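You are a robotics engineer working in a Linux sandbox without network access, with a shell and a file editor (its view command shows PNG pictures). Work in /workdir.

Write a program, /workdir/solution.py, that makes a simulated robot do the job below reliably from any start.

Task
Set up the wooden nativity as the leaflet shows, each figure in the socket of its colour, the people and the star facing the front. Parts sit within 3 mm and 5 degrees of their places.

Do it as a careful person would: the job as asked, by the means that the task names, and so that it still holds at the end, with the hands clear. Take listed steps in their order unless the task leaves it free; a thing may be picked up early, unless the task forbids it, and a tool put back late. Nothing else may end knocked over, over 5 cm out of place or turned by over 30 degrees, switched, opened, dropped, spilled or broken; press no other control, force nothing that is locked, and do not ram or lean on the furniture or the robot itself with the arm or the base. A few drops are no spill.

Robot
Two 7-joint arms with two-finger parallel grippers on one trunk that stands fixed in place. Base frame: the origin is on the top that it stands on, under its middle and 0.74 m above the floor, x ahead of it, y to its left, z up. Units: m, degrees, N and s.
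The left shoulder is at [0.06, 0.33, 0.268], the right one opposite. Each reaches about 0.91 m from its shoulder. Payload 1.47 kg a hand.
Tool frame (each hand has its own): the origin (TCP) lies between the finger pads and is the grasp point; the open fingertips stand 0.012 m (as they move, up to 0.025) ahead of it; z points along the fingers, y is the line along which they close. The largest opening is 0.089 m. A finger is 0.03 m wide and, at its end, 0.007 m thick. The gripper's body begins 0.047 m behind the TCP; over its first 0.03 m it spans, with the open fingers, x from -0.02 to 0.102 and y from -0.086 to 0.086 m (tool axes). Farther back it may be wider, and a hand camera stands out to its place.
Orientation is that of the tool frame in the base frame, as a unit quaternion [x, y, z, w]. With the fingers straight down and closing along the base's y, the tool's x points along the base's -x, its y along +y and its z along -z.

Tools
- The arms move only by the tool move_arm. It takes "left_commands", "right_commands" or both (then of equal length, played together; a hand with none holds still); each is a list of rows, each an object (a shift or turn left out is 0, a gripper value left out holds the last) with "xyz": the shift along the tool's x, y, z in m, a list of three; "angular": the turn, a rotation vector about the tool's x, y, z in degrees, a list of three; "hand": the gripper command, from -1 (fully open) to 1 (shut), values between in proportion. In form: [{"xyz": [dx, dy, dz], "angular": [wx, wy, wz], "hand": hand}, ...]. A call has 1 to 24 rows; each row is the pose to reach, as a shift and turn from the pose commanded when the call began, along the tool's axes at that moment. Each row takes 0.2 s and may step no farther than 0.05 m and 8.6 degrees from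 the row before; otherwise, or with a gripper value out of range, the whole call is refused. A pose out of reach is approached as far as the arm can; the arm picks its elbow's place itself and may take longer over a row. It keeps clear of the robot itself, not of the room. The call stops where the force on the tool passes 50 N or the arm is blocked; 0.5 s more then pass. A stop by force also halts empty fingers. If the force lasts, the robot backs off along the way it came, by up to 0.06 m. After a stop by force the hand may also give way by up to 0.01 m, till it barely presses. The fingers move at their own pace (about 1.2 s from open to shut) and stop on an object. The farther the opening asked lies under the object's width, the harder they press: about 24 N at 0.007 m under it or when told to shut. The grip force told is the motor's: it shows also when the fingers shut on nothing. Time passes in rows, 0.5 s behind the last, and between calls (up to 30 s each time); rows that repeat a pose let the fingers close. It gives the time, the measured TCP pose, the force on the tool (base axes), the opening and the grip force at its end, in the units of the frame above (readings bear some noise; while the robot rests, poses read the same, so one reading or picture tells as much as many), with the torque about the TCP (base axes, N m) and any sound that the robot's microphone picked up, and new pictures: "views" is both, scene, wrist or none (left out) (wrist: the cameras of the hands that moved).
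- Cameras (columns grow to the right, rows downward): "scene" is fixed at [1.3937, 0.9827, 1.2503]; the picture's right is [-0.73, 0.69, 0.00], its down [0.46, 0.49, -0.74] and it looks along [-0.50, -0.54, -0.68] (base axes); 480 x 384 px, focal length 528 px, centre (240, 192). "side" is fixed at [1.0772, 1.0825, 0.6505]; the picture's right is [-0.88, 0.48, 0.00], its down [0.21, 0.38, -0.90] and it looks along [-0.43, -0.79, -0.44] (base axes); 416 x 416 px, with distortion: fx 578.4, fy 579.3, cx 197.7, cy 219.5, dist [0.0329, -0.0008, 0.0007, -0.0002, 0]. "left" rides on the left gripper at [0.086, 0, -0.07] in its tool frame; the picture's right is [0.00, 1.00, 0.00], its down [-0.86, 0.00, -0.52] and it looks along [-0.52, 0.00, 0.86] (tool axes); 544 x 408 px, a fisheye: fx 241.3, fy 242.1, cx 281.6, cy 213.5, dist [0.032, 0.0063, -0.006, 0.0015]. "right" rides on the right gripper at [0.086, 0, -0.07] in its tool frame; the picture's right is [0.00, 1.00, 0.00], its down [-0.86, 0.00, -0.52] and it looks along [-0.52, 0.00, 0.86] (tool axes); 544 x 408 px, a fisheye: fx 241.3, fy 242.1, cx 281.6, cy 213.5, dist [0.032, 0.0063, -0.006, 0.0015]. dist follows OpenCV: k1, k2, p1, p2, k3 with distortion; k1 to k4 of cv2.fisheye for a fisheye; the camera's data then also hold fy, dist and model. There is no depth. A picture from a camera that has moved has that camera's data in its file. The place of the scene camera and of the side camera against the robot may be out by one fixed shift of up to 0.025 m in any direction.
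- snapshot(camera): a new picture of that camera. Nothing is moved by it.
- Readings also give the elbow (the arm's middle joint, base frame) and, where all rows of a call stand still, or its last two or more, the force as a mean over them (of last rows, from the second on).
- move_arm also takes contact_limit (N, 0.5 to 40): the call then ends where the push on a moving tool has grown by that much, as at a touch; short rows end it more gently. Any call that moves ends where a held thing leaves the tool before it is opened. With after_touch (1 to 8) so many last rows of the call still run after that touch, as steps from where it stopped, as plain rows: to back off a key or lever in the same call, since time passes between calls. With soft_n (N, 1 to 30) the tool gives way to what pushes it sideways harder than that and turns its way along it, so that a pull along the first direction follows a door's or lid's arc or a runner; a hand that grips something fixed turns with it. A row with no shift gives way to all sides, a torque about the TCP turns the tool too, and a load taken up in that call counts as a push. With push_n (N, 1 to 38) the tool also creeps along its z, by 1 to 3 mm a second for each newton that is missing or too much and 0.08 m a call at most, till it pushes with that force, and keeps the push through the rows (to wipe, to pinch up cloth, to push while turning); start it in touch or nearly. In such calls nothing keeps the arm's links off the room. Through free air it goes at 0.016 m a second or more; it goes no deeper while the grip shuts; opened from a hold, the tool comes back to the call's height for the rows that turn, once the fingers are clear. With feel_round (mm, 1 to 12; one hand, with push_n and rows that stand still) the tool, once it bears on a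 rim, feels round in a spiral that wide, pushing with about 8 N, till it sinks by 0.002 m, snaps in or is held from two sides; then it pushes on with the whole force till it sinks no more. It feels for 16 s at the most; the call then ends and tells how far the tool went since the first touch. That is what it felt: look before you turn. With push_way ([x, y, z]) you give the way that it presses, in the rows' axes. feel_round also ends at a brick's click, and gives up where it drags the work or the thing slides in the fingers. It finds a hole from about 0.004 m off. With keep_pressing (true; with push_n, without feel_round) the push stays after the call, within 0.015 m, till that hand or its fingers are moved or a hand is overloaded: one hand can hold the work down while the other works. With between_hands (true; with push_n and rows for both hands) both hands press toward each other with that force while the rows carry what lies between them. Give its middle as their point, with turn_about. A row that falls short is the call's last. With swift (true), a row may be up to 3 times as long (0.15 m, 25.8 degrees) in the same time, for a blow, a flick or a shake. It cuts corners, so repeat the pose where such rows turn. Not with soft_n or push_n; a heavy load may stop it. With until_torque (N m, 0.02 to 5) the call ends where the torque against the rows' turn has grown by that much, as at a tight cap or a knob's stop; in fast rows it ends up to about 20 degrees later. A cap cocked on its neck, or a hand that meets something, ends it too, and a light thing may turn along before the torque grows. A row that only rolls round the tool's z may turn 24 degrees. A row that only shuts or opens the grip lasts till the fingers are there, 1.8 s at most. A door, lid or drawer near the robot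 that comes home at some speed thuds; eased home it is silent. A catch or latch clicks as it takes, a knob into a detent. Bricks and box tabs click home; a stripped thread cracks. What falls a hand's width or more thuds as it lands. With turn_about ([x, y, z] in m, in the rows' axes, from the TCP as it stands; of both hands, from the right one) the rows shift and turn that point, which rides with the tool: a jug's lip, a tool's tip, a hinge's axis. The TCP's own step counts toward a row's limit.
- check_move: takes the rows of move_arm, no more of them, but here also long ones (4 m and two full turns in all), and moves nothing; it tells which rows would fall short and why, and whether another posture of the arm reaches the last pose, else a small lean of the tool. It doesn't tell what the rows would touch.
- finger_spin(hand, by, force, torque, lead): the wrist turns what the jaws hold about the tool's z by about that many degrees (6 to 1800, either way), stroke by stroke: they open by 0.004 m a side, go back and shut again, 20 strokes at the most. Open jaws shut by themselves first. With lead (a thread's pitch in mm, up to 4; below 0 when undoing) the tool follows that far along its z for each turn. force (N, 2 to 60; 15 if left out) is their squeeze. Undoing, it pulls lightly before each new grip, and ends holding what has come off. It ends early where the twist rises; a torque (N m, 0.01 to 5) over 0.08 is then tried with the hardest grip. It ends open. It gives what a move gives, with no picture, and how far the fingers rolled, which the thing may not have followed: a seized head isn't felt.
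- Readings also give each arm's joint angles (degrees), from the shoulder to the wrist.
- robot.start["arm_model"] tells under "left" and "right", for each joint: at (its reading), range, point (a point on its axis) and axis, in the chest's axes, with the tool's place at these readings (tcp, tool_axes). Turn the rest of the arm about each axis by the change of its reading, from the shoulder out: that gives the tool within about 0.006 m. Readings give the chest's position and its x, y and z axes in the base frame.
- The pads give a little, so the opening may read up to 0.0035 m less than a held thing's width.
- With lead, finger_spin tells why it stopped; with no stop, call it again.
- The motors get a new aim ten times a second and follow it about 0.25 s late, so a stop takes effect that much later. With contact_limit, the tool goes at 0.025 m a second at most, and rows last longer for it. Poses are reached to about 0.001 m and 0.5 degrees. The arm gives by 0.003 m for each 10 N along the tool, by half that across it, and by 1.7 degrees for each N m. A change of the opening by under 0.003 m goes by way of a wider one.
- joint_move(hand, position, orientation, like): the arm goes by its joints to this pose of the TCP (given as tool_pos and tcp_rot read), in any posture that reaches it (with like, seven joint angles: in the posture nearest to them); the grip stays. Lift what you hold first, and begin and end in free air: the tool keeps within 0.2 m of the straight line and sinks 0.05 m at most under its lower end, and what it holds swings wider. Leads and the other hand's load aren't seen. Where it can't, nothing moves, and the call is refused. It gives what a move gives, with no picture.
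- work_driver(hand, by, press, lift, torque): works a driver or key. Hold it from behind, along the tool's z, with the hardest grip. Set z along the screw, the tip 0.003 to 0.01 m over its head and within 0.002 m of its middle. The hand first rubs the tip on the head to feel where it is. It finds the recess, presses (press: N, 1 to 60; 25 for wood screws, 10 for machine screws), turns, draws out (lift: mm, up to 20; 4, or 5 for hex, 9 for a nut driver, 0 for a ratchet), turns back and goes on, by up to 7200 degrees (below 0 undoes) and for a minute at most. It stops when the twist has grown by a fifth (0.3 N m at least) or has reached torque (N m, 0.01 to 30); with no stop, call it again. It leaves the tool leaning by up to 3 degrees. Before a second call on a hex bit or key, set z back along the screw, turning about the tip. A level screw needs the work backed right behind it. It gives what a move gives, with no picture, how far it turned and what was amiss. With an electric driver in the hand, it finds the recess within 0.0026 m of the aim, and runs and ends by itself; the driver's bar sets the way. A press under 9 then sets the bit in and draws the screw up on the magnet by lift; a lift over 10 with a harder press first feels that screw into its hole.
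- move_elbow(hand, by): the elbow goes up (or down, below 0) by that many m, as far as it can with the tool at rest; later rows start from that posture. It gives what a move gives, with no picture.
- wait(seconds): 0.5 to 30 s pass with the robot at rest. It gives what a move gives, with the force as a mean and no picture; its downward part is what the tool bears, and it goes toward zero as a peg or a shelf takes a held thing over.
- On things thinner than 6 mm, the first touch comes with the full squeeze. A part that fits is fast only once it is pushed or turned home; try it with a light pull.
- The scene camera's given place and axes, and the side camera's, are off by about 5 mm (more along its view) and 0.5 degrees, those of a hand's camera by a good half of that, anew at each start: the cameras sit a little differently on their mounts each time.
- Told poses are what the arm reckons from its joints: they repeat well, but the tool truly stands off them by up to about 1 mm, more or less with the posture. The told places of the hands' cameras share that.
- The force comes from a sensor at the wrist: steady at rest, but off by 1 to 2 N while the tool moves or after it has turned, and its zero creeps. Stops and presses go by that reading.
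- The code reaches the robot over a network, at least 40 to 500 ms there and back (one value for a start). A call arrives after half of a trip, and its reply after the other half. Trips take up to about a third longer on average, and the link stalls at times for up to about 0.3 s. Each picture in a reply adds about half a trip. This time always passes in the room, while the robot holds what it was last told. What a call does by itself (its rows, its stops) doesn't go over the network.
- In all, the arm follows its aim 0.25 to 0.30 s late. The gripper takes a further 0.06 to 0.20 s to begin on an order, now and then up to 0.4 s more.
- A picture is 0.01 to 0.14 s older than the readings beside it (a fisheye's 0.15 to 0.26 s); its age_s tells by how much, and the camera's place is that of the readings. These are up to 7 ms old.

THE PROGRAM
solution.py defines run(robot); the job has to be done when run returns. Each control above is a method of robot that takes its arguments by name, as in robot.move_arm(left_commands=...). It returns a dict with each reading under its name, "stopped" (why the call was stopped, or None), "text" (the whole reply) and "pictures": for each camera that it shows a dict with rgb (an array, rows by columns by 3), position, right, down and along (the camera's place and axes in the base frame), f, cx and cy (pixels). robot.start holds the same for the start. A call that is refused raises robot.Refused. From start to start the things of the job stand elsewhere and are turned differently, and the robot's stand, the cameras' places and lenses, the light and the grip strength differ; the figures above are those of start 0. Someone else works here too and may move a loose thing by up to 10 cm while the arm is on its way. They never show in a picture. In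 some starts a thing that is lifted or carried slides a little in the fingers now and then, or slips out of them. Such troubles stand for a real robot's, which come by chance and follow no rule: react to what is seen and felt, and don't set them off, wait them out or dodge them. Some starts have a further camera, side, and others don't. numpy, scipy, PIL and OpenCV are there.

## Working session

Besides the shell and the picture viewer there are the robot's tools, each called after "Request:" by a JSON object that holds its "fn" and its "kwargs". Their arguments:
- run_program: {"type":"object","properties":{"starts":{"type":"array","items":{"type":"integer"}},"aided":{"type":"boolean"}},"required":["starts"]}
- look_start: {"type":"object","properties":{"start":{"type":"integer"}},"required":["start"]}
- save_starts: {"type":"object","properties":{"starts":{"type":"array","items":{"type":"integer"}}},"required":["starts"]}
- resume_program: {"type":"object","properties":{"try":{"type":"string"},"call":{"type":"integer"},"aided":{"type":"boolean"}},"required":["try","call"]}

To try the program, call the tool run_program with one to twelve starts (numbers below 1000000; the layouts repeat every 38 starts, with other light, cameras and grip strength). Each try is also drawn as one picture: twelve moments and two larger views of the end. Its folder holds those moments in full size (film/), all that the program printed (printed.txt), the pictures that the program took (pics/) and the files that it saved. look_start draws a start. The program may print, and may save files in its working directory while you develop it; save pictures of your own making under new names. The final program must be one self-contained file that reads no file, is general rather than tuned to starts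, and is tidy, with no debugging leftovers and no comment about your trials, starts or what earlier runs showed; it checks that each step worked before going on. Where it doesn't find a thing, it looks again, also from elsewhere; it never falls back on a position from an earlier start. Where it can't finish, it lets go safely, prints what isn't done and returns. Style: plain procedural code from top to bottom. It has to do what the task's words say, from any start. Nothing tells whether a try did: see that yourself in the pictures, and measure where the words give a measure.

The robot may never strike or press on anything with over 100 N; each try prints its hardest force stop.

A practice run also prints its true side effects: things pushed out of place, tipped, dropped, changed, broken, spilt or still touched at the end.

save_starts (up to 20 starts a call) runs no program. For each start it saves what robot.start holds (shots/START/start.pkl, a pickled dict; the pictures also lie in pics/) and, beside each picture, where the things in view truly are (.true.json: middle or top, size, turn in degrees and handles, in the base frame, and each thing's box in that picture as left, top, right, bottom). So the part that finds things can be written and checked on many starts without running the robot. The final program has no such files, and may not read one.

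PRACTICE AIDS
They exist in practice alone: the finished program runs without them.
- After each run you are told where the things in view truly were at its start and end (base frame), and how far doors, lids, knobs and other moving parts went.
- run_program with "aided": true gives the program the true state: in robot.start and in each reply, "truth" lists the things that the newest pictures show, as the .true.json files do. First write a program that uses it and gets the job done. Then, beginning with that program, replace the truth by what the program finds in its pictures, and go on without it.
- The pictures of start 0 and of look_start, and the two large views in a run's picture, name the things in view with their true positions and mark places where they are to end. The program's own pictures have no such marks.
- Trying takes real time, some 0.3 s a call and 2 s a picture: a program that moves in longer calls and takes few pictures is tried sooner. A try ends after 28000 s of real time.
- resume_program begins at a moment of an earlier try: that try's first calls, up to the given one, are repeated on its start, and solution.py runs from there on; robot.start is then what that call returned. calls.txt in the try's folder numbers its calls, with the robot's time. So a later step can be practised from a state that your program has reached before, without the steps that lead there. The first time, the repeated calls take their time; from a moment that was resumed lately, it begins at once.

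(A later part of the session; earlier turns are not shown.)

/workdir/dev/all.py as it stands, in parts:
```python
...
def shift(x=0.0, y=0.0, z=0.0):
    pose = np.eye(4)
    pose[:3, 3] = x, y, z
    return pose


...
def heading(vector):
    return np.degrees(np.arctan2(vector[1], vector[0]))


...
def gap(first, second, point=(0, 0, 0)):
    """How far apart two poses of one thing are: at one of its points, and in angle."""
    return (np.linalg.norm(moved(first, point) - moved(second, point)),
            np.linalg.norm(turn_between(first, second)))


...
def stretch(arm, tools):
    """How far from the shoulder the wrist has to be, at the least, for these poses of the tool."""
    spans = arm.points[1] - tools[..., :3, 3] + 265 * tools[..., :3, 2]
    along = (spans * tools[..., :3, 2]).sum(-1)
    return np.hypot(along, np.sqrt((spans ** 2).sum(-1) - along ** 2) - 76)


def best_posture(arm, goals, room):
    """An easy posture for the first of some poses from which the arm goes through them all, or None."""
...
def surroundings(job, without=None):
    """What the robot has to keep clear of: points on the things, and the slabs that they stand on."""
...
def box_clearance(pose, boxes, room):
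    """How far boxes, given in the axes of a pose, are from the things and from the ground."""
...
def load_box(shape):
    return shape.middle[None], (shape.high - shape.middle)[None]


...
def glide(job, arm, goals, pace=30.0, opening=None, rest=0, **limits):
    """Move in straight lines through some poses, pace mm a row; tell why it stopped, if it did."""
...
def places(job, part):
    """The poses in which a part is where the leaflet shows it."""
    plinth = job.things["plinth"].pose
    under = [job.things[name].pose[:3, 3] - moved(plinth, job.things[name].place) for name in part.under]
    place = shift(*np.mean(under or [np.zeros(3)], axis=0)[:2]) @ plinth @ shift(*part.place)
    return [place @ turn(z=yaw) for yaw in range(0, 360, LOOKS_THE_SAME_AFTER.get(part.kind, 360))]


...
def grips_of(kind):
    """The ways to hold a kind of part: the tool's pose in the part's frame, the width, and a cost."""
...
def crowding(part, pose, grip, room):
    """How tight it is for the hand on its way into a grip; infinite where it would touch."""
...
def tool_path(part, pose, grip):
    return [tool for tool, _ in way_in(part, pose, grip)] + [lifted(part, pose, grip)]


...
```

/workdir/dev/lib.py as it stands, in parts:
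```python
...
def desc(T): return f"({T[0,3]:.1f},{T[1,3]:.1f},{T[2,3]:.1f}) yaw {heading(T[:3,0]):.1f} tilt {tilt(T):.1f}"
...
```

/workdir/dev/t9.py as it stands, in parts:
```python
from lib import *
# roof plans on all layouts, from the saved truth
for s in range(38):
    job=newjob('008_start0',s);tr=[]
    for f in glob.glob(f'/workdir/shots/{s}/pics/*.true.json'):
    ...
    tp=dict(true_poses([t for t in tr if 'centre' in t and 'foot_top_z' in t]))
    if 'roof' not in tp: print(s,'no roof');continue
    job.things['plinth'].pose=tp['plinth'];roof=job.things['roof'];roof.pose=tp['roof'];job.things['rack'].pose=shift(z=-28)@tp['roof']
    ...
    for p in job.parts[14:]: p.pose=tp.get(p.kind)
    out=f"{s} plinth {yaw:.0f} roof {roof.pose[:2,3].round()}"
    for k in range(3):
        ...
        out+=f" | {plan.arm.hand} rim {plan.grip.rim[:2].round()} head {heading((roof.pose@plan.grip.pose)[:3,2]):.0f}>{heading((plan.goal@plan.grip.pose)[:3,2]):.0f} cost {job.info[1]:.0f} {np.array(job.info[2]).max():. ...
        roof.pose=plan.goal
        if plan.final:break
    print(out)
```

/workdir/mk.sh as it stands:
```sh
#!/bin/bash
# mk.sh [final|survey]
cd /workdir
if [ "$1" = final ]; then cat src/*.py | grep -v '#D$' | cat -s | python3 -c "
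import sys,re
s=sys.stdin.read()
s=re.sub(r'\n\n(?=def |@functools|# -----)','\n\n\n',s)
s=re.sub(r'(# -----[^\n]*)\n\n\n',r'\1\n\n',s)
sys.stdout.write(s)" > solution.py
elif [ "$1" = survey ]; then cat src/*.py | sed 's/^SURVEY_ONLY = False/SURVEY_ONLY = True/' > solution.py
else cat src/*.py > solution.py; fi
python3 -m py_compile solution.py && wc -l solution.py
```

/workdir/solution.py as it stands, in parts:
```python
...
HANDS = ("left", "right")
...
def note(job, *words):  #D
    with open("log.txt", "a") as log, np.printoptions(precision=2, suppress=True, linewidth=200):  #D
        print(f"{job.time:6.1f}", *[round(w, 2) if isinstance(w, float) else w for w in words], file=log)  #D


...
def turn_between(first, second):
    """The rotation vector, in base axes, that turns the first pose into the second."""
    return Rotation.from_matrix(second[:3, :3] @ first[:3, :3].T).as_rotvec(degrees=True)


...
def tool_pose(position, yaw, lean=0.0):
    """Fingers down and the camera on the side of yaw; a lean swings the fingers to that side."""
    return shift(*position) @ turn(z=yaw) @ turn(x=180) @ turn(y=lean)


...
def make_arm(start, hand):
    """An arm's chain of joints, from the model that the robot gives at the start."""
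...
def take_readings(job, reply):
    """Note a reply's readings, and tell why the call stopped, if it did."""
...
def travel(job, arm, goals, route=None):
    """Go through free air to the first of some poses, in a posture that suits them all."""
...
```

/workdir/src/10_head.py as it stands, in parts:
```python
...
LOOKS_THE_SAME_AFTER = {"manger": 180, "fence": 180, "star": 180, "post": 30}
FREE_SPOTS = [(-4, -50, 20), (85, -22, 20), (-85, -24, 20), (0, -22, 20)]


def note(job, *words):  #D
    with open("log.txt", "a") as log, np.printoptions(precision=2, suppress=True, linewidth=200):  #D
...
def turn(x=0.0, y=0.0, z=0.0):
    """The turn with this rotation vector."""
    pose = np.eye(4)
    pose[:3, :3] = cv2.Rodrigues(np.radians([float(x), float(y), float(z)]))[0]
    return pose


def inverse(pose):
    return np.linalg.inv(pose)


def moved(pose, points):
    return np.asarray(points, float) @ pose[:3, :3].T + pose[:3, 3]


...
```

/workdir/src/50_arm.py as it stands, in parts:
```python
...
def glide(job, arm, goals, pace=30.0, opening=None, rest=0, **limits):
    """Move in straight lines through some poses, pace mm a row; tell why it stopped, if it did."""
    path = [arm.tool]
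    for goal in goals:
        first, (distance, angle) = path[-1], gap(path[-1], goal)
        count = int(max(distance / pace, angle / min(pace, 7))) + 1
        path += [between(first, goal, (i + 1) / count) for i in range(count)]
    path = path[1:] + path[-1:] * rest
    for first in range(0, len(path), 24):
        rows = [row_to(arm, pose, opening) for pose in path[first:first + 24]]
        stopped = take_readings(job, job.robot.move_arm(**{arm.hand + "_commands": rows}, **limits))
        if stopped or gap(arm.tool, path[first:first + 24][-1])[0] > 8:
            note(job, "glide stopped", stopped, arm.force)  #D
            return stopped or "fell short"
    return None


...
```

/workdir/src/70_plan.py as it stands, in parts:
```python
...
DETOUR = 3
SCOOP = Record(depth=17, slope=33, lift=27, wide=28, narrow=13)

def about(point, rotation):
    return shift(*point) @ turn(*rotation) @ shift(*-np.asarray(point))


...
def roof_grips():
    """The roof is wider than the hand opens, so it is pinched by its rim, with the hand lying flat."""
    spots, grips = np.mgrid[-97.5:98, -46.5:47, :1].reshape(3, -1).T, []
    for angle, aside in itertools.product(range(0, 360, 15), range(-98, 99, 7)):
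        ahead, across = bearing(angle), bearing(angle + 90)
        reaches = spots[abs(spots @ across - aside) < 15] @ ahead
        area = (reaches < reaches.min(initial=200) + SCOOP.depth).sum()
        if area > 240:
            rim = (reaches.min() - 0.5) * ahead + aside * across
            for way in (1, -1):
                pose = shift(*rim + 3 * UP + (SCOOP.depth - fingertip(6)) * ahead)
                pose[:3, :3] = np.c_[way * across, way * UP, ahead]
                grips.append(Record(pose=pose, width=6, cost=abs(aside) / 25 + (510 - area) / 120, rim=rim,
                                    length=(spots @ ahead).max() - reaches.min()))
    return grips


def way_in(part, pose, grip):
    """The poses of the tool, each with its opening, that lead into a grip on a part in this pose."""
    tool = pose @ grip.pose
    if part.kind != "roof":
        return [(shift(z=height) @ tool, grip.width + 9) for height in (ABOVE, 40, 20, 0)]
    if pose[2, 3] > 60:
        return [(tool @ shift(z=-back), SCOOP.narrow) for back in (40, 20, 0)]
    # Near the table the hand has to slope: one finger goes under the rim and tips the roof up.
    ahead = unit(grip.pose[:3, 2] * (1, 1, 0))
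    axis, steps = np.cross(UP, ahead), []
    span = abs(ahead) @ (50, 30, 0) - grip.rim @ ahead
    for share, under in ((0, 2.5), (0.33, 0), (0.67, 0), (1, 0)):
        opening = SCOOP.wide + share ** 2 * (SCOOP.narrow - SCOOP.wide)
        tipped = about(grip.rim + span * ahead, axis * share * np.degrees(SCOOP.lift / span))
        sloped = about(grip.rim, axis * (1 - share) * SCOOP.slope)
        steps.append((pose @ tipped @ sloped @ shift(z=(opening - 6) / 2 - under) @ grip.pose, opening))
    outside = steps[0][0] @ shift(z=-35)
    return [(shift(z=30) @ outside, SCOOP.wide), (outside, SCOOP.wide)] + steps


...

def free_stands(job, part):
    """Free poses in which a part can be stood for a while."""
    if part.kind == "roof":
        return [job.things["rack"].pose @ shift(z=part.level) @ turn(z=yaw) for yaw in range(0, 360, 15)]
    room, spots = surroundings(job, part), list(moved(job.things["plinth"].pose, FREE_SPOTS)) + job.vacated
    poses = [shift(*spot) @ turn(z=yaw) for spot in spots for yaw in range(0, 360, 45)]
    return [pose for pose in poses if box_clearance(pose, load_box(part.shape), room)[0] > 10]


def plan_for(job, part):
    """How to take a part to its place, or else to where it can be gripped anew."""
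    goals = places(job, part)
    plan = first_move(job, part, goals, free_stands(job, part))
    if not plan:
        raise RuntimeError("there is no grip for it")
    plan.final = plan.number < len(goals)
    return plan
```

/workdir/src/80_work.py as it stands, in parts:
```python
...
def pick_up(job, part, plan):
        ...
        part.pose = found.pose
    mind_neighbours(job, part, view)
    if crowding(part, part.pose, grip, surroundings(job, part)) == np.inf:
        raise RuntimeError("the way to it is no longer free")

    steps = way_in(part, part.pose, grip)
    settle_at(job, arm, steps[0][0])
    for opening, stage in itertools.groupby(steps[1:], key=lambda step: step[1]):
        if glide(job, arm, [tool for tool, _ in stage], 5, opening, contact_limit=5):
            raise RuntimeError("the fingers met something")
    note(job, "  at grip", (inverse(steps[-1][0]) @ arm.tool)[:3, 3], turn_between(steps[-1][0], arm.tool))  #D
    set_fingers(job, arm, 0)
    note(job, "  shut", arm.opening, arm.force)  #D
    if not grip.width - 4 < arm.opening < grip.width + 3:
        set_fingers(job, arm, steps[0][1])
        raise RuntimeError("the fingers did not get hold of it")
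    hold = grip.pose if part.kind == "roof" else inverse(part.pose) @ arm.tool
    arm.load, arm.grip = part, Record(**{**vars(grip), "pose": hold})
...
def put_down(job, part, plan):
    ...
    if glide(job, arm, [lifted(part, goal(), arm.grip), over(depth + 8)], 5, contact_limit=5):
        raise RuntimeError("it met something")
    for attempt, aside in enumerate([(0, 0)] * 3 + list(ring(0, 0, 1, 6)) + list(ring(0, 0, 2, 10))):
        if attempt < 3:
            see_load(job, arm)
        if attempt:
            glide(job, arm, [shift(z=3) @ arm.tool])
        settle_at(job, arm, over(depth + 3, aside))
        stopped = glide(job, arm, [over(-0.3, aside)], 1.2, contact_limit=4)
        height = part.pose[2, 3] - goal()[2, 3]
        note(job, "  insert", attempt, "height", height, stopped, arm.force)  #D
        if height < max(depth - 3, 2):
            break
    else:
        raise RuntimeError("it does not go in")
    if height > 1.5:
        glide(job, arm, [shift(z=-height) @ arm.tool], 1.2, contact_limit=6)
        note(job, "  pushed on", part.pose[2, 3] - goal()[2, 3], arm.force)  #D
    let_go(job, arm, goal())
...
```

```bash
cd /workdir/dev; python3 - <<'E'
s=open('t9.py').read()
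i=s.index("for s in range(38):");j=s.index('    out=f"{s}')
body=s[i:j].replace("for s in range(38):","def layout(s):").replace("print(s,'no roof');continue","return")
open('lib.py','a').write(body+"    return job,roof,yaw\n")
open('t9.py','w').write("from lib import *\nfor s in map(int,sys.argv[1:] or range(38)):\n    job,roof,yaw=layout(s)\n"+s[j:])
E
timeout 550 python3 - <<'E'
from lib import *
for s in (8,10,15,16,29,30,31):
    job,roof,yaw=layout(s);room=surroundings(job,roof);G=grips_of('roof');print(s,desc(job.things['plinth'].pose),desc(roof.pose),'gable',job.things['gable'].pose is not None and desc(job.things['gable'].pose))
    for h,T in (('right',roof.pose),('right',places(job,roof)[0]),('left',places(job,roof)[0])):
        ok={};arm=job.arms[h]
        for g in G:
            if stretch(arm,shift(z=65)@T@g.pose)<660 and crowding(roof,T,g,room)<9 and best_posture(arm,tool_path(roof,T,g),room) is not None: ok.setdefault(round(heading(g.pose[:3,2])),[]).append(g.rim[:2].round().astype(int).tolist())
        print('  ',h,str({k:(v[0],v[-1]) for k,v in ok.items()}).replace(' ',''))
E
```

```text
8 (540.0,-75.0,0.0) yaw -168.0 tilt 0.0 (612.0,-361.0,28.0) yaw 87.0 tilt 0.0 gable (330.0,-552.0,0.0) yaw 8.0 tilt 0.0
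   right {0:([-98,-42],[-98,42]),-45:([-102,43],[-97,48]),-30:([-105,-28],[-97,48]),-15:([-102,-38],[-98,48])}
   right {120:([-1,-54],[-25,-54]),-90:([-98,47],[98,47])}
   left {60:([50,-54],[-55,-54]),75:([-21,-51],[-50,-51]),90:([98,-47],[-98,-47]),105:([50,-51],[14,-51]),120:([7,-54],[-50,-54])}
10 (572.0,-18.0,0.0) yaw 180.0 tilt 0.0 (618.0,-255.0,28.0) yaw 90.0 tilt 0.0 gable (419.0,-478.0,0.0) yaw 43.0 tilt 0.0
   right {0:([-98,-42],[-98,42]),15:([-102,2],[-102,38]),-30:([-105,-28],[-97,48]),-15:([-102,-38],[-98,48])}
   right {-90:([-98,47],[98,47])}
   left {60:([50,-54],[-23,-54]),75:([44,-51],[-50,-51]),90:([0,-47],[-98,-47]),120:([99,-46],[7,-54])}
15 (536.0,-56.0,0.0) yaw -176.0 tilt 0.0 (618.0,-355.0,28.0) yaw 90.0 tilt 0.0 gable (320.0,-479.0,0.0) yaw -97.0 tilt 0.0
   right {0:([-98,-21],[-98,42]),-45:([-102,43],[-97,48]),-30:([-105,-28],[-97,48]),-15:([-102,-38],[-98,48])}
   right {-90:([-98,47],[98,47])}
   left {60:([50,-54],[-55,-54]),75:([8,-51],[-50,-51]),90:([-98,-47],[-98,-47]),120:([55,-54],[-17,-54])}
16 (480.0,-120.0,0.0) yaw 6.0 tilt 0.0 (568.0,-415.0,28.0) yaw 90.0 tilt 0.0 gable (301.0,-512.0,0.0) yaw 73.0 tilt 0.0
   right {0:([-98,-14],[-98,42]),-45:([-102,43],[-97,48]),-30:([-105,-28],[-97,48]),-15:([-102,-38],[-98,48])}
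   right {60:([50,-54],[-55,-54]),75:([44,-51],[-50,-51]),90:([42,-47],[-98,-47]),105:([14,-51],[-44,-51])}
   left {}
29 (546.0,18.0,0.0) yaw -176.0 tilt 0.0 (618.0,-255.0,28.0) yaw 90.0 tilt 0.0 gable (483.0,-472.0,0.0) yaw 15.0 tilt 0.0
   right {0:([-98,-42],[-98,42]),15:([-102,2],[-102,38]),-30:([-105,-28],[-105,4]),-15:([-102,-38],[-101,34])}
   right {-90:([-98,47],[98,47])}
   left {60:([50,-54],[-55,-54]),75:([23,-51],[-50,-51]),90:([-42,-47],[-98,-47]),120:([55,-54],[-17,-54])}
30 (557.0,-101.0,0.0) yaw 1.0 tilt 0.0 (621.0,-358.0,28.0) yaw 89.0 tilt 0.0 gable (355.0,-341.0,0.0) yaw -92.0 tilt 0.0
   right {0:([-98,-21],[-98,42]),-45:([-102,43],[-97,48]),-30:([-105,-28],[-97,48]),-15:([-102,-38],[-98,48])}
   right {60:([50,-54],[-55,-54]),75:([44,-51],[-50,-51]),90:([98,-47],[-98,-47]),105:([50,-51],[-44,-51]),120:([-25,-54],[-50,-54])}
   left {-90:([98,47],[98,47])}
31 (558.0,-52.0,0.0) yaw -1.0 tilt 0.0 (627.0,-310.0,28.0) yaw 92.0 tilt 0.0 gable (541.0,-344.0,8.0) yaw 92.0 tilt 0.0
   right {0:([-98,-28],[-98,42]),-45:([-102,43],[-97,48]),-30:([-105,-28],[-97,48]),-15:([-102,-38],[-98,48])}
   right {60:([50,-54],[-55,-54]),75:([30,-51],[-50,-51]),90:([98,-47],[-98,-47]),105:([50,-51],[-44,-51]),120:([39,-54],[-50,-54])}
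   left {-90:([98,47],[98,47])}
```

```bash
cd /workdir && python3 - <<'E'
p='src/70_plan.py';s=open(p).read()
s=s.replace("SCOOP = Record(depth=17, slope=33, lift=27, wide=28, narrow=13)","SCOOP = Record(depth=16, slope=36, lift=36, wide=28, narrow=13)")
s=s.replace("    span = abs(ahead) @ (50, 30, 0) - grip.rim @ ahead\n","")
s=s.replace("((0, 2.5), (0.33","((0, 2), (0.33")
s=s.replace("tipped = about(grip.rim + span * ahead, axis * share * np.degrees(SCOOP.lift / span))","tipped = about(grip.rim + grip.length * ahead, axis * share * np.degrees(SCOOP.lift / (grip.length + 15)))")
s=s.replace("if area > 240:","if area > 220:").replace("(510 - area)","(480 - area)")
i=s.index("def free_stands");j=s.index("def plan_for")
s=s[:i]+'''def free_stands(job, part):
    """Free poses in which a part can be left for a while; the roof has to jut out over an edge."""
    room, plinth = surroundings(job, part), job.things["plinth"].pose
    spots, step = list(moved(plinth, FREE_SPOTS)) + job.vacated, 45
    if part.kind == "roof":
        spots, step = np.r_[moved(plinth, PLINTH_EDGE_SPOTS), moved(job.things["rack"].pose, RACK_SPOTS)], 15
    poses = [shift(*spot) @ turn(z=yaw) for spot in spots for yaw in range(0, 360, step)]
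    gaps = [box_clearance(pose, load_box(part.shape), room) for pose in poses]
    return [pose for pose, (apart, above) in zip(poses, gaps) if apart > 8 and above > -2]


'''+s[j:]
open(p,'w').write(s)
p='src/10_head.py';s=open(p).read()
s=s.replace("(0, -22, 20)]\n","(0, -22, 20)]\nPLINTH_EDGE_SPOTS = [(-130, -70, 20), (0, -70, 20), (130, -70, 20)]\nRACK_SPOTS = [(0, 0, 28), (-102, 160, 20), (-85, 175, 20), (0, 177, 20)]\n")
open(p,'w').write(s)
p='dev/t9.py';s=open(p).read()
s=s.replace("        roof.pose=plan.goal\n","        roof.pose=plan.goal\n        if not plan.final: out+=f\" at {moved(inverse(job.things['rack'].pose),roof.pose[:3,3]).round()}\"\n")
open(p,'w').write(s)
E
cd dev; (timeout 550 python3 t9.py 1 8 10 15 29 0 &  timeout 550 python3 t9.py 16 20 26 30 31 5; wait)
```

```text
1 plinth -178 roof [ 618. -255.] | right rim [-98.  47.] head -0>92 cost 19 2.5 3s
8 plinth -168 roof [ 612. -361.] | right rim [-98.  47.] head -3>102 cost 19 2.5 3s
10 plinth 180 roof [ 618. -255.] | right rim [-98.  47.] head -0>90 cost 19 2.5 3s
15 plinth -176 roof [ 618. -355.] | right rim [-98.  47.] head -0>94 cost 19 2.5 3s
29 plinth -176 roof [ 618. -255.] | right rim [-98.  47.] head -0>94 cost 19 2.5 3s
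0 plinth 90 roof [ 615. -266.] | right rim [-98.   0.] head 90>90 cost 11 1.4 0s
16 plinth 6 roof [ 568. -415.] | right rim [58. 54.] head 30>-45 cost 31 0.0 30s at [ 0.  0. 28.] | right rim [-39. -54.] head 75>66 cost 12 0.0 0s
20 plinth -6 roof [ 627. -254.] | right rim [-98.  21.] head 92>30 cost 25 0.0 7s at [-102.  160.   20.] | right rim [-14. -51.] head 105>69 cost 11 0.0 0s
26 plinth -3 roof [ 568. -305.] | right rim [-98.   0.] head 90>30 cost 25 0.1 6s at [-102.  160.   20.] | right rim [-14. -51.] head 105>72 cost 11 0.1 0s
30 plinth 1 roof [ 621. -358.] | right rim [-102.    6.] head 74>0 cost 28 1.0 5s at [-102.  160.   20.] | right rim [-14. -51.] head 90>76 cost 12 1.0 0s
31 plinth -1 roof [ 627. -310.] | right rim [-105.  -12.] head 62>-90 cost 32 1.0 6s at [-85. 175.  20.] | right rim [-14. -51.] head 15>74 cost 12 1.0 0s
5 plinth 90 roof [ 637. -346.] | right rim [-99.  41.] head 81>75 cost 15 2.7 0s
```

```bash
cd /workdir && python3 - <<'E'
p='src/80_work.py';s=open(p).read()
s=s.replace('''        if glide(job, arm, [tool for tool, _ in stage], 5, opening, contact_limit=5):
''','''        tools = [tool for tool, _ in stage]
        if glide(job, arm, tools, 5, opening, contact_limit=5) and gap(arm.tool, tools[-1])[0] > 2.5:
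''')
open(p,'w').write(s)
E
./mk.sh
```

```text
1741 solution.py
```

Request:
{"fn": "run_program", "kwargs": {"starts": [0,1,20,7]}}

```text
start 0: the program crashed; ended at 405 s after 280 calls; force stops 0; side effects: wj baby is still touched; picture: runs/009_start0/film.png
truly, at the start (base frame, m): nativity plinth middle [0.513, 0.065, 0.01], turned 90.0 degrees; painted back wall middle [0.428, -0.267, 0.057], turned 90.0 degrees; little fence middle [0.478, -0.317, 0.036], turned 90.0 degrees; stable post middle [0.453, -0.377, 0.066], turned 90.0 degrees; little fence middle [0.478, -0.217, 0.036], turned 90.0 degrees; stable post middle [0.452, -0.157, 0.066], turned 90.0 degrees; straw roof middle [0.615, -0.266, 0.031], turned 90.0 degrees; flowered gable middle [0.351, -0.26, 0.027], turned -81.0 degrees; gilt star middle [0.509, -0.151, 0.03], turned -59.0 degrees; mother figure middle [0.513, 0.37, 0.042], turned 90.0 degrees; father figure middle [0.462, 0.459, 0.042], turned 113.0 degrees; angel figure middle [0.452, 0.295, 0.042], turned 90.0 degrees; red king figure middle [0.529, 0.444, 0.042], turned 87.0 degrees; green king figure middle [0.453, 0.37, 0.042], turned 90.0 degrees; purple king figure middle [0.513, 0.295, 0.042], turned 90.0 degrees; llama figure middle [0.573, 0.447, 0.044], turned 90.0 degrees
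truly, at the end (base frame, m): nativity plinth middle [0.513, 0.065, 0.01], turned 90.0 degrees; painted back wall middle [0.428, -0.267, 0.057], turned 90.0 degrees; little fence middle [0.478, -0.317, 0.036], turned 90.0 degrees; stable post middle [0.453, -0.377, 0.066], turned 90.0 degrees; little fence middle [0.478, -0.217, 0.036], turned 90.0 degrees; stable post middle [0.452, -0.157, 0.066], turned 90.0 degrees; straw roof middle [0.615, -0.266, 0.031], turned 90.0 degrees; flowered gable middle [0.351, -0.26, 0.027], turned -81.0 degrees; gilt star middle [0.509, -0.151, 0.03], turned -59.0 degrees; mother figure middle [0.513, 0.37, 0.042], turned 90.0 degrees; father figure middle [0.462, 0.459, 0.042], turned 113.0 degrees; angel figure middle [0.452, 0.295, 0.042], turned 90.0 degrees; red king figure middle [0.529, 0.444, 0.042], turned 87.0 degrees; green king figure middle [0.453, 0.37, 0.042], turned 90.0 degrees; purple king figure middle [0.513, 0.295, 0.042], turned 90.0 degrees; llama figure middle [0.573, 0.447, 0.044], turned 90.0 degrees
baby: it does not go in
Traceback (most recent call last):
  File "solution.py", line 1719, in set_up
    put_down(job, part, plan)
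    ~~~~~~~~^^^^^^^^^^^^^^^^^
  File "solution.py", line 1673, in put_down
    raise RuntimeError("it does not go in")
RuntimeError: it does not go in

During handling of the above exception, another exception occurred:

Traceback (most recent call last):
  File "solution.py", line 1740, in run
    if not set_up(job, part):
           ~~~~~~^^^^^^^^^^^
  File "solution.py", line 1723, in set_up
    back_off(job)
    ~~~~~~~~^^^^^
  File "solution.py", line 1698, in back_off
    raise SystemError("still holding")
SystemError: still holding

start 1: the program crashed; ended at 904 s after 609 calls; force stops 0; side effects: wj fence1 is still touched; picture: runs/009_start1/film.png
truly, at the start (base frame, m): nativity plinth middle [0.536, 0.042, 0.01], turned -178.0 degrees; painted back wall middle [0.431, -0.255, 0.057], turned 90.0 degrees; little fence middle [0.481, -0.305, 0.036], turned 90.0 degrees; stable post middle [0.455, -0.365, 0.066], turned 90.0 degrees; little fence middle [0.481, -0.205, 0.036], turned 90.0 degrees; stable post middle [0.455, -0.145, 0.066], turned 90.0 degrees; straw roof middle [0.618, -0.255, 0.031], turned 90.0 degrees; flowered gable middle [0.71, -0.261, 0.027], turned -100.0 degrees; gilt star middle [0.531, -0.155, 0.03], turned 90.0 degrees; mother figure middle [0.505, 0.369, 0.042], turned 90.0 degrees; father figure middle [0.445, 0.444, 0.042], turned 90.0 degrees; angel figure middle [0.445, 0.294, 0.042], turned 90.0 degrees; red king figure middle [0.505, 0.444, 0.042], turned 90.0 degrees; green king figure middle [0.445, 0.369, 0.042], turned 90.0 degrees; purple king figure middle [0.506, 0.294, 0.042], turned 90.0 degrees; llama figure middle [0.565, 0.446, 0.044], turned 90.0 degrees
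truly, at the end (base frame, m): nativity plinth middle [0.536, 0.042, 0.01], turned -178.0 degrees; painted back wall middle [0.54, -0.036, 0.063], turned -178.0 degrees; little fence middle [0.66, -0.033, 0.036], turned 2.0 degrees; stable post middle [0.455, -0.365, 0.066], turned 90.0 degrees; little fence middle [0.418, -0.04, 0.098], turned 2.0 degrees; stable post middle [0.455, -0.145, 0.066], turned 90.0 degrees; straw roof middle [0.618, -0.255, 0.031], turned 90.0 degrees; flowered gable middle [0.71, -0.261, 0.027], turned -100.0 degrees; gilt star middle [0.531, -0.155, 0.03], turned 90.0 degrees; mother figure middle [0.578, 0.003, 0.042], turned -179.0 degrees; father figure middle [0.496, 0.0, 0.042], turned -177.0 degrees; angel figure middle [0.445, 0.294, 0.042], turned 90.0 degrees; red king figure middle [0.505, 0.444, 0.042], turned 90.0 degrees; green king figure middle [0.445, 0.369, 0.042], turned 90.0 degrees; purple king figure middle [0.506, 0.294, 0.042], turned 90.0 degrees; llama figure middle [0.565, 0.446, 0.044], turned 90.0 degrees
wall: it is not to be seen
wall: it is not to be seen
wall: it is not to be seen
wall: it is not to be seen
wall: it is not to be seen
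wall: it is not to be seen
wall: it is not to be seen
Not done: wall
right fence: the plinth is not to be seen
Traceback (most recent call last):
  File "solution.py", line 1719, in set_up
    put_down(job, part, plan)
    ~~~~~~~~^^^^^^^^^^^^^^^^^
  File "solution.py", line 1663, in put_down
    see_load(job, arm)
    ~~~~~~~~^^^^^^^^^^
  File "solution.py", line 1633, in see_load
    see_plinth(job, view)
    ~~~~~~~~~~^^^^^^^^^^^
  File "solution.py", line 1325, in see_plinth
    raise RuntimeError("the plinth is not to be seen")
RuntimeError: the plinth is not to be seen

During handling of the above exception, another exception occurred:

Traceback (most recent call last):
  File "solution.py", line 1740, in run
    if not set_up(job, part):
           ~~~~~~^^^^^^^^^^^
  File "solution.py", line 1723, in set_up
    back_off(job)
    ~~~~~~~~^^^^^
  File "solution.py", line 1698, in back_off
    raise SystemError("still holding")
SystemError: still holding

start 20: the program crashed; ended at 652 s after 490 calls; force stops 0; side effects: wj fence1 is still touched; picture: runs/009_start20/film.png
truly, at the start (base frame, m): nativity plinth middle [0.54, 0.02, 0.01], turned -6.0 degrees; painted back wall middle [0.44, -0.262, 0.057], turned 92.0 degrees; little fence middle [0.492, -0.31, 0.036], turned 92.0 degrees; stable post middle [0.469, -0.371, 0.066], turned 92.0 degrees; little fence middle [0.488, -0.21, 0.036], turned 92.0 degrees; stable post middle [0.46, -0.151, 0.066], turned 92.0 degrees; straw roof middle [0.627, -0.254, 0.031], turned 92.0 degrees; flowered gable middle [0.258, -0.343, 0.027], turned 148.0 degrees; gilt star middle [0.518, -0.146, 0.03], turned -30.0 degrees; mother figure middle [0.513, 0.37, 0.042], turned 90.0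 degrees; father figure middle [0.453, 0.445, 0.042], turned 90.0 degrees; angel figure middle [0.452, 0.295, 0.042], turned 90.0 degrees; red king figure middle [0.513, 0.445, 0.042], turned 90.0 degrees; green king figure middle [0.453, 0.37, 0.042], turned 90.0 degrees; purple king figure middle [0.513, 0.295, 0.042], turned 90.0 degrees; llama figure middle [0.573, 0.447, 0.044], turned 90.0 degrees
truly, at the end (base frame, m): nativity plinth middle [0.54, 0.02, 0.01], turned -6.0 degrees; painted back wall middle [0.549, 0.097, 0.057], turned -6.0 degrees; little fence middle [0.492, -0.31, 0.036], turned 92.0 degrees; stable post middle [0.469, -0.371, 0.066], turned 92.0 degrees; little fence middle [0.42, 0.113, 0.1], turned -3.0 degrees; stable post middle [0.46, -0.151, 0.066], turned 92.0 degrees; straw roof middle [0.627, -0.254, 0.031], turned 92.0 degrees; flowered gable middle [0.258, -0.343, 0.027], turned 148.0 degrees; gilt star middle [0.518, -0.146, 0.03], turned -30.0 degrees; mother figure middle [0.504, 0.064, 0.042], turned -6.0 degrees; father figure middle [0.586, 0.055, 0.042], turned -8.0 degrees; angel figure middle [0.452, 0.295, 0.042], turned 90.0 degrees; red king figure middle [0.513, 0.445, 0.042], turned 90.0 degrees; green king figure middle [0.453, 0.37, 0.042], turned 90.0 degrees; purple king figure middle [0.513, 0.295, 0.042], turned 90.0 degrees; llama figure middle [0.573, 0.447, 0.044], turned 90.0 degrees
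left fence: it does not go in
Traceback (most recent call last):
  File "solution.py", line 1719, in set_up
    put_down(job, part, plan)
    ~~~~~~~~^^^^^^^^^^^^^^^^^
  File "solution.py", line 1673, in put_down
    raise RuntimeError("it does not go in")
RuntimeError: it does not go in

During handling of the above exception, another exception occurred:

Traceback (most recent call last):
  File "solution.py", line 1740, in run
    if not set_up(job, part):
           ~~~~~~^^^^^^^^^^^
  File "solution.py", line 1723, in set_up
    back_off(job)
    ~~~~~~~~^^^^^
  File "solution.py", line 1698, in back_off
    raise SystemError("still holding")
SystemError: still holding

start 7: the program crashed; ended at 813 s after 547 calls; force stops 0; side effects: wj fence0 is still touched; picture: runs/009_start7/film.png
truly, at the start (base frame, m): nativity plinth middle [0.513, -0.035, 0.01], turned 90.0 degrees; painted back wall middle [0.441, -0.36, 0.057], turned 93.0 degrees; little fence middle [0.494, -0.407, 0.036], turned 93.0 degrees; stable post middle [0.471, -0.468, 0.066], turned 93.0 degrees; little fence middle [0.488, -0.307, 0.036], turned 93.0 degrees; stable post middle [0.459, -0.249, 0.066], turned 93.0 degrees; straw roof middle [0.628, -0.35, 0.031], turned 93.0 degrees; flowered gable middle [0.536, -0.427, 0.035], turned -85.0 degrees; gilt star middle [0.519, -0.262, 0.03], turned 177.0 degrees; mother figure middle [0.513, 0.27, 0.042], turned 90.0 degrees; father figure middle [0.453, 0.345, 0.042], turned 90.0 degrees; angel figure middle [0.452, 0.195, 0.042], turned 90.0 degrees; red king figure middle [0.513, 0.345, 0.042], turned 90.0 degrees; green king figure middle [0.453, 0.27, 0.042], turned 90.0 degrees; purple king figure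 middle [0.513, 0.195, 0.042], turned 90.0 degrees; llama figure middle [0.573, 0.347, 0.044], turned 90.0 degrees
truly, at the end (base frame, m): nativity plinth middle [0.513, -0.035, 0.01], turned 90.0 degrees; painted back wall middle [0.435, -0.035, 0.057], turned 90.0 degrees; little fence middle [0.436, 0.085, 0.097], turned 88.0 degrees; stable post middle [0.471, -0.468, 0.066], turned 93.0 degrees; little fence middle [0.435, -0.156, 0.036], turned 89.0 degrees; stable post middle [0.459, -0.249, 0.066], turned 93.0 degrees; straw roof middle [0.628, -0.35, 0.031], turned 93.0 degrees; flowered gable middle [0.536, -0.427, 0.035], turned -85.0 degrees; gilt star middle [0.519, -0.262, 0.03], turned 177.0 degrees; mother figure middle [0.473, -0.075, 0.042], turned 86.0 degrees; father figure middle [0.473, 0.006, 0.042], turned 90.0 degrees; angel figure middle [0.452, 0.195, 0.042], turned 90.0 degrees; red king figure middle [0.513, 0.345, 0.042], turned 90.0 degrees; green king figure middle [0.453, 0.27, 0.042], turned 90.0 degrees; purple king figure middle [0.513, 0.195, 0.042], turned 90.0 degrees; llama figure middle [0.573, 0.347, 0.044], turned 90.0 degrees
right fence: it does not go in
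Traceback (most recent call last):
  File "solution.py", line 1719, in set_up
    put_down(job, part, plan)
    ~~~~~~~~^^^^^^^^^^^^^^^^^
  File "solution.py", line 1673, in put_down
    raise RuntimeError("it does not go in")
RuntimeError: it does not go in

During handling of the above exception, another exception occurred:

Traceback (most recent call last):
  File "solution.py", line 1740, in run
    if not set_up(job, part):
           ~~~~~~^^^^^^^^^^^
  File "solution.py", line 1723, in set_up
    back_off(job)
    ~~~~~~~~^^^^^
  File "solution.py", line 1698, in back_off
    raise SystemError("still holding")
SystemError: still holding
```

```bash
cd /workdir; sed -n '/=====/,$p' runs/009_start7/log.txt | grep -v travel | cut -c1-190 | head -90
```

```text
  64.3 ===== manger 0
  64.3   off manger 426.82 32.5
  64.3   plan left final [-0.    0.   40.91] [ 0. -0. -1.] [0. 1. 0.] 2 1.18 [0. 0.]
  99.8   see manger [-0.44 -0.4  -0.  ] [ 0.   -0.    0.53] sup 0.67 184 plain inf
 108.0   at grip [ 0.23 -0.52  0.51] [ 0.16  0.28 -0.07]
 109.5   shut 23.9 [0.2 0.5 0.3]
 112.4   lifted 23.9 [-0.3  0.3  0.3]
 116.0   plinth [ 0.17 -0.69 -0.15  0.09  0.02 -0.04] 0.88 603
 116.0   held [ 0.55  0.13  0.23 -0.18  0.61  0.49] 0.59 167 | slid [ 0.65  0.1   0.13 -0.2   0.71  0.65] 0.6
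 119.9   plinth [-0.33  0.11  0.03  0.06 -0.02 -0.04] 0.88 555
 119.9   held [-0.52 -0.42 -0.    0.21 -0.3  -0.05] 0.51 169 | slid [-0.54 -0.39  0.04  0.29 -0.35 -0.03] 0.52
 127.8   insert 0 height -0.05 None [-0.6  0.5  1.9]
 131.0 ===== manger 1
 135.4   plinth [ 0.69  0.48  0.22  0.13 -0.09  0.1 ] 0.88 599
 135.4   see manger [ 0.38 -0.4  -0.3 ] [0.44 0.09 0.14] sup 0.62 181 plain inf
 135.4   off manger 0.63 0.46
 135.4 ===== baby 0
 135.4   off baby 378.01 1.48
 135.4   plan left final [ 0.   -0.   31.29] [-0.  0. -1.] [-0. -1.  0.] 8 4.1 [0.   3.12]
 140.6   see baby [-0.02 -0.07  0.  ] [0.   0.   1.31] sup 0.6 103 plain inf
 149.1   at grip [ 0.45 -0.02 -0.21] [-0.23  0.    0.23]
 150.6   shut 16.0 [ 0.  -0.3  0.3]
 153.1   lifted 16.0 [-0.1 -0.4 -0.3]
 155.6   plinth [ 0.21 -0.71  0.07  0.08  0.02 -0.04] 0.86 613
 155.6   held [ 0.86  0.75 -0.34 -0.18 -0.08  0.09] 0.55 90 | slid [ 3.22  0.45 -2.89 -0.18  0.05  0.03] 0.56
 159.7   plinth [-0.78  0.07  0.1   0.08 -0.   -0.03] 0.88 562
 159.7   held [-0.1   0.25 -0.61 -0.05 -0.35 -0.04] 0.47 89 | slid [ 1.77  0.32 -2.73 -0.09 -0.64 -0.04] 0.52
 166.4   insert 0 height 0.75 None [-0.3  0.2  2.4]
 169.8 ===== baby 1
 170.7   plinth [ 0.02  0.6  -0.56  0.1  -0.01  0.03] 0.87 625
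 170.7   see baby [ 0.36 -0.25  0.18] [ 0.2   0.89 -0.05] sup 0.73 115 plain inf
 170.7   off baby 0.48 0.92
 170.7 ===== mother 0
 172.7   see mother [ 0.74 -0.84 -0.  ] [ 0.   0.  -1.5] sup 0.58 170 plain 4.43
 176.1   see mother [-0.23 -0.03 -0.  ] [ 0.   -0.   -1.14] sup 0.61 326 plain 6.58
 181.9   see mother [0.2  0.04 0.  ] [ 0.   -0.    3.84] sup 0.62 479 plain 12.34
 181.9   off mother 347.84 2.81
 181.9   plan left final [ 0.   -0.   42.91] [-0.  0. -1.] [-0.87 -0.5   0.  ] 19 3.66 [0.   2.47]
 185.6   see mother [-0.46  0.24 -0.  ] [ -0.    -0.   125.72] sup 0.66 184 plain 0.01
 194.0   at grip [ 0.51  0.59 -0.19] [-0.1   0.06 -0.1 ]
 195.4   shut 23.7 [0.  0.  0.5]
 198.0   lifted 23.7 [-0.1 -0.1 -0.1]
 200.9   plinth [ 0.94  0.22  0.39  0.15 -0.09  0.01] 0.87 519
 200.9   held [-0.17  0.56 -0.41  0.18 -0.28 -0.01] 0.74 193 | slid [ 0.21  0.56 -0.88  0.19 -0.62 -0.  ] 0.73
 204.2   plinth [-0.72 -0.56  0.21  0.15 -0.01 -0.05] 0.86 437
 204.2   held [ 0.18  0.54 -0.09 -0.07 -0.38  0.02] 0.72 193 | slid [ 0.24  0.54 -0.15 -0.08 -0.42  0.06] 0.73
 212.1   insert 0 height 0.12 None [0.3 0.  0. ]
 215.4 ===== mother 1
 217.5   plinth [ 0.05 -0.02  0.28  0.04 -0.02 -0.02] 0.85 613
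 217.5   see mother [-0.2   0.14 -0.66] [ 0.09 -0.2  -1.61] sup 0.53 149 plain 3.79
 222.6   plinth [-0.11  1.47 -0.07  0.08 -0.14  0.55] 0.83 556
 222.6   see mother [ 0.38 -0.61  0.69] [-0.21  0.33 -5.7 ] sup 0.51 323 plain 6.74
 228.6   plinth [ 0.37  0.26 -0.13  0.08 -0.05 -0.04] 0.87 553
 228.6   see mother [-0.12  0.36  0.6 ] [ 0.41 -0.2  -0.52] sup 0.52 508 plain 12.15
 228.6   off mother 0.65 7.84
 228.6   plan right final [ 0.    0.   42.91] [ 0. -0. -1.] [1. 0. 0.] 2 1.34 [0. 0.]
 235.6   plinth [-0.19 -0.22  0.22  0.03 -0.16 -0.09] 0.83 466
 235.6   see mother [ 0.27 -0.19 -1.43] [   0.43    0.85 -111.86] sup 0.55 162 plain 0.01
 244.1   at grip [-0.39  0.38 -0.1 ] [-0.1  -0.34 -0.5 ]
 245.6   shut 23.7 [-0.6  0.   0.5]
 248.3   lifted 23.7 [ 0.2 -0.1 -0.2]
 249.5   plinth [-0.04 -0.02 -0.33  0.03 -0.1  -0.02] 0.85 443
 249.5   held [-0.65  0.43 -0.05  0.49 -0.28  0.01] 0.67 185 | slid [-0.68  0.43 -0.01  0.53 -0.26  0.01] 0.67
 252.7   plinth [ 0.13  0.13  0.19  0.09 -0.15  0.02] 0.84 377
 252.7   held [-0.04  0.03 -0.19  0.08  0.22  0.01] 0.6 186 | slid [ 0.22  0.06 -0.49  0.07  0.   -0.01] 0.6
 259.3 glide stopped stopped in row 7 (right hand): the force on the tool changed by as much as was asked; the commanded pose now lies on the row's line, as far along as the tool got [-0.1  
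 259.3   insert 0 height 9.5 stopped in row 7 (right hand): the force on the tool changed by as much as was asked; the commanded pose now lies on the row's line, as far along as the tool got
 259.3   plinth [ 0.2  -0.09 -0.06  0.08 -0.18  0.01] 0.8 369
 259.3   held [ 0.21  0.1  -0.07 -0.   -0.16 -0.01] 0.39 160 | slid [ 0.4   0.13 -0.31  0.02 -0.37 -0.  ] 0.39
 266.9 glide stopped stopped in row 7 (right hand): the force on the tool changed by as much as was asked; the commanded pose now lies on the row's line, as far along as the tool got [-0.1 -
 266.9   insert 1 height 10.38 stopped in row 7 (right hand): the force on the tool changed by as much as was asked; the commanded pose now lies on the row's line, as far along as the tool g
 266.9   plinth [-0.02  0.02  0.02  0.09 -0.21  0.03] 0.82 371
 266.9   held [ 0.4   0.15 -0.01 -0.09 -0.3  -0.01] 0.49 158 | slid [ 0.5   0.17 -0.14 -0.11 -0.41 -0.01] 0.49
 275.6   insert 2 height -0.28 None [ 0.   0.  -0.1]
 279.0 ===== mother 2
 281.6   plinth [-0.22  0.35 -0.15 -0.03  0.02  0.16] 0.86 599
 281.6   see mother [-0.45  0.38 -0.72] [-0.01 -0.23  6.89] sup 0.51 155 plain 4.12
 285.7   plinth [-0.35  0.1  -0.49  0.13 -0.04 -0.14] 0.87 494
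 285.7   see mother [ 0.81 -0.41  0.88] [-0.47 -0.04 -3.  ] sup 0.63 349 plain 6.46
 293.0   plinth [ 0.41 -0.59 -0.16 -0.01 -0.07 -0.02] 0.86 559
 293.0   see mother [-0.13  0.83 -0.27] [0.43 0.   0.24] sup 0.67 552 plain 8.78
 293.0   off mother 0.84 4.15
 293.0   plan right final [ 0.    0.   42.91] [ 0. -0. -1.] [1. 0. 0.] 2 1.32 [0. 0.]
 300.8   plinth [-0.08  0.45  0.07  0.04 -0.17 -0.05] 0.86 473
 300.8   see mother [-0.08 -0.37 -0.52] [  0.96   0.84 -67.78] sup 0.51 171 plain 0.04
 309.1   at grip [-0.08  0.13  0.01] [ 0.43  0.05 -0.13]
 310.6   shut 23.9 [ 0.1 -0.2  0.2]
 313.4   lifted 23.9 [-0.2  0.  -0.2]
 314.4   plinth [ 0.2  -0.14  0.29  0.02 -0.13  0.03] 0.84 442
 314.4   held [-1.17  0.41 -0.22  0.29  0.12  0.  ] 0.65 182 | slid [-1.07  0.39 -0.33  0.34  0.02  0.03] 0.65
```

```bash
cd /workdir && sed -n '47,75p' runs/009_start7/calls.txt | cut -c1-200; sed -i 's/note(job, "glide stopped", stopped, arm.force)/note(job, "  glide stopped", str(stopped)[:90], arm.force)/' src/50_arm.py; sed -i 's/"height", height, stopped, arm.force/"height", height, arm.force/; s/stopped = glide(job, arm, \[over(-0.3/glide(job, arm, [over(-0.3/' src/80_work.py; cat > lg.sh <<'E'
#!/bin/bash
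# lg.sh run pattern [n]
sed -n "/===== $2/,\$p" /workdir/runs/$1/log.txt | grep -v "travel\|glide stopped" | sed 's/stopped in row[^[]*//; s/  */ /g; s/\[ /[/g' | cut -c1-170 | head -${3:-30}
E
chmod +x lg.sh; ./lg.sh 009_start0 "baby 0" 26; ./lg.sh 009_start7 "right fence 0" 24;  ./lg.sh 009_start1 "wall 0" 20
```

```text
47 97.1 s joint_move
48 99.8 s move_arm
49 99.9 s snapshot
50 101.1 s move_arm
51 102.2 s move_arm
52 103.3 s move_arm
53 104.4 s move_arm
54 108.0 s move_arm
55 109.5 s move_arm
56 110.8 s move_arm
57 112.4 s move_arm
58 113.5 s joint_move
59 116.0 s joint_move
60 116.1 s snapshot
61 119.9 s move_arm
62 120.1 s snapshot
63 121.3 s move_arm
64 122.4 s move_arm
65 123.4 s move_arm
66 124.5 s move_arm
67 127.8 s move_arm
68 128.9 s move_arm
69 131.0 s move_arm
70 135.4 s joint_move
71 135.5 s snapshot
72 139.3 s joint_move
73 140.6 s move_arm
74 140.8 s snapshot
75 142.0 s move_arm
 241.7 ===== baby 0
 241.7 off baby 377.5 1.21
 241.7 plan left final [0. -0. 32.79] [-0. 0. -1.] [-0. -1. 0.] 12 4.55 [0. 2.69]
 245.5 see baby [-0.47 0.07 0. ] [0. 0. 1.52] sup 0.67 110 plain inf
 254.6 at grip [0.35 -0.7 -0.31] [0.23 0.34 0.4 ]
 256.0 shut 16.0 [-0.5 -0.1 0.1]
 259.0 lifted 16.0 [-0.4 0.1 -0.3]
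 261.0 plinth [0.27 -0.08 -0.03 -0.02 0.02 0.03] 0.88 632
 261.0 held [0.31 -0.32 -0.39 0.1 -0.44 -0.09] 0.55 92 | slid [3.68 -0.3 -4.05 0.13 1.27 -0.12] 0.64
 264.9 plinth [-0.18 -0.56 -0.04 0. 0.04 -0.02] 0.87 582
 264.9 held [-0.85 0.2 0.6 0.04 -0.71 -0.12] 0.56 95 | slid [-1.66 0.33 1.45 0.05 -1.28 -0.14] 0.59
 270.4 insert 0 height 8.09 [0.1 0.3 1.4]
 270.4 plinth [-0.01 -0.05 -0.19 0.01 0.02 -0.02] 0.87 580
 270.4 held [-0.25 0.35 0.3 0.02 -0.44 -0.05] 0.59 91 | slid [-0.76 0.26 0.87 0.02 -0.68 -0.08] 0.6
 278.1 insert 1 height 7.92 [0. 0.2 0.9]
 278.1 plinth [-0.04 -0.02 -0.12 -0.01 0.09 0.01] 0.87 582
 278.1 held [-0.18 -0.06 0.11 0.04 -0.3 -0.07] 0.59 93 | slid [-0.48 -0.22 0.45 0.02 -0.34 0.03] 0.62
 285.9 insert 2 height 7.92 [-0.7 0.1 1.1]
 293.1 insert 3 height 8.03 [-0.1 -0.1 0.6]
 300.4 insert 4 height 7.92 [-0.4 0.2 0.8]
 307.6 insert 5 height 8.02 [-0.3 0. 0.5]
 314.8 insert 6 height 7.93 [-0.6 0.2 0.7]
 322.0 insert 7 height 7.83 [0.6 0.1 0.8]
 329.2 insert 8 height 7.92 [-0.2 0. 0.5]
 337.4 insert 9 height 2.82 [-0.1 -0.5 1. ]
 344.7 insert 10 height 8.02 [-0.2 -0.1 1.5]
 650.5 ===== right fence 0
 650.5 off right fence 496.21 2.92
 650.5 plan right final [-0. -0. 60.78] [0. 0. -1.] [-1. 0. 0.] 2 1.77 [0. 0.]
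 655.1 see right fence [-0.14 -0.68 0. ] [0. 0. 0.74] sup 0.75 117 plain inf
 663.4 at grip [0.06 0.15 -0.92] [0. -0.16 -0.12]
 664.9 shut 8.0 [-0.2 -0.1 0.2]
 667.6 lifted 8.0 [-0.3 0. -0.2]
 673.0 plinth [0.12 0.29 -0.23 -0.01 -0.15 0.13] 0.85 221
 673.0 held [0.26 1.15 -0.15 0.32 0.08 -1.05] 0.66 114 | slid [0.41 1.19 -0.47 0.32 0.13 -1.18] 0.66
 676.1 plinth [-0.31 -0.4 0.16 0.11 -0.13 -0.02] 0.86 187
 676.1 held [-0.54 0.09 -0.09 -0.04 -0.05 -0.1 ] 0.66 114 | slid [-0.11 0.15 -3.37 0.38 9.07 -0.18] 0.62
 682.7 insert 0 height 10.73 [0.1 -0.1 0.5]
 682.7 plinth [0.1 0.29 -0.02 0.07 -0.25 0.1 ] 0.8 224
 682.7 held [0.26 -0.24 -0.05 0.62 0.27 -0.54] 0.53 107 | slid [0.31 -0.22 -0.1 0.87 0.43 -0.62] 0.55
 690.1 insert 1 height 11.6 [-0.1 -0.4 0.1]
 690.1 plinth [-0.36 0.16 0.29 0.06 -0.14 -0.09] 0.83 221
 690.1 held [0.06 -0.06 -0.16 0.3 0.28 -0.18] 0.53 108 | slid [3.96 -0.35 3.8 0.64 8.06 -0.12] 0.55
 697.2 insert 2 height 12.13 [-0.2 0. -0.1]
 705.3 insert 3 height 11.24 [-0.9 -0.2 0.6]
 713.6 insert 4 height 11.73 [-0.4 -0.2 0.3]
 720.7 insert 5 height 11.43 [-0.1 -0.7 0.3]
 727.8 insert 6 height 11.93 [-0.1 0. 0.9]
 734.5 insert 7 height 11.63 [0. 0.3 0.6]
 741.7 insert 8 height 12.04 [-0.1 -0.4 1.1]
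 351.6 ===== wall 0
 351.6 off wall 243.49 91.76
 351.6 plan right final [-0. -0. 92.78] [0. 0. -1.] [-1. 0. 0.] 2 1.94 [0. 0.]
 359.0 see wall [-0.21 0.79 -0. ] [-0. 0. -0.07] sup 0.8 222 plain inf
 366.9 at grip [-0.52 -0.09 0.18] [0. 0. -0.33]
 368.3 shut 7.9 [1.3 0.1 0.1]
 370.8 lifted 7.9 [0. 0.1 -0.7]
 374.4 plinth [-0.19 0.02 -0.3 0.17 0.08 -0.14] 0.8 376
 374.4 held [-0.44 -0.21 1.18 0.12 -0.34 0.31] 0.77 106 | slid [-1. -0.26 4.02 -0.03 1.08 0.37] 0.81
 377.2 plinth [0.02 0.12 0.04 0.03 0.02 0.1 ] 0.74 347
 377.2 held [-0.66 -0.06 0.09 -0.01 -1.29 -0.04] 0.84 104 | slid [-0.68 -0.06 0.21 -0. -1.23 -0.04] 0.84
 383.9 insert 0 height 8.21 [0.3 0.6 -0.8]
 385.6 pushed on 6.72 [0. 0.4 -0.6]
 388.7 ===== wall 1
 391.3 plinth [0.39 0.34 -0.12 0. 0.03 0.17] 0.77 505
 391.3 see wall [1.63 0.71 1.81] [0.52 -3.21 2.74] sup 0.26 512 plain inf
 397.9 search wall [538.36 -35.18 19.88] -178.52 0.0 sup 0.35 669.05 col 0.63 plain inf
 409.6 search wall [537.98 -40.88 8. ] 177.65 0.0 sup 0.32 1171.8 col 0.49 plain inf
 423.6 search wall [538.44 -32.67 19.88] 178.82 0.0 sup 0.33 2198.3 col 0.81 plain inf
 439.2 search wall [538.39 -40.95 8. ] 177.69 0.0 sup 0.33 2037.55 col 0.46 plain inf
```

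```bash
cd /workdir && cat src/*.py > solution.py && cat >> solution.py <<'E'
def run(robot):
    job=Record(robot=robot,arms={h:make_arm(robot.start,h) for h in HANDS},things={});take_readings(job,robot.start)
    arm=job.arms['right'];aim=tool_pose((560,-130,230),30);travel(job,arm,[aim])
    def go(d,n=1,rest=0,rot=(0,0,0),**k):
        nonlocal aim
        rows=[{"xyz":(aim[:3,:3].T@np.array(d)*min(i+1,n)/n/1000).tolist(),"angular":(np.array(rot)*min(i+1,n)/n).tolist()} for i in range(n+rest)]
        r=robot.move_arm(right_commands=rows,**k);take_readings(job,r);aim=shift(*d)@aim@turn(*rot)
        note(job,d,n,rest,rot if any(rot) else '',list(k),arm.tool[:3,3]-aim[:3,3],turn_between(aim,arm.tool));return r
    note(job,arm.tool[:3,3]-aim[:3,3],turn_between(aim,arm.tool))
    for _ in range(3): r=go((0,0,0))
    print(r['text'])
    for _ in range(4): go((0,0,-5),4)
    for _ in range(2): go((0,0,-5),4,contact_limit=4)
    for _ in range(2): go((0,0,0),1,3)
    for _ in range(5): go((0.3,0,0))
    for _ in range(5): go((-0.3,0,0))
    for _ in range(3): go((0,0.3,0))
    for _ in range(3): go((0,0,0),rot=(0.2,0,0))
    for _ in range(3): go((0,0,5),2)
    for _ in range(6): go((0,0,-1.5),1)
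    for _ in range(2): go((0,0,-5),4,soft_n=2)
E
```

```text
(no output)
```

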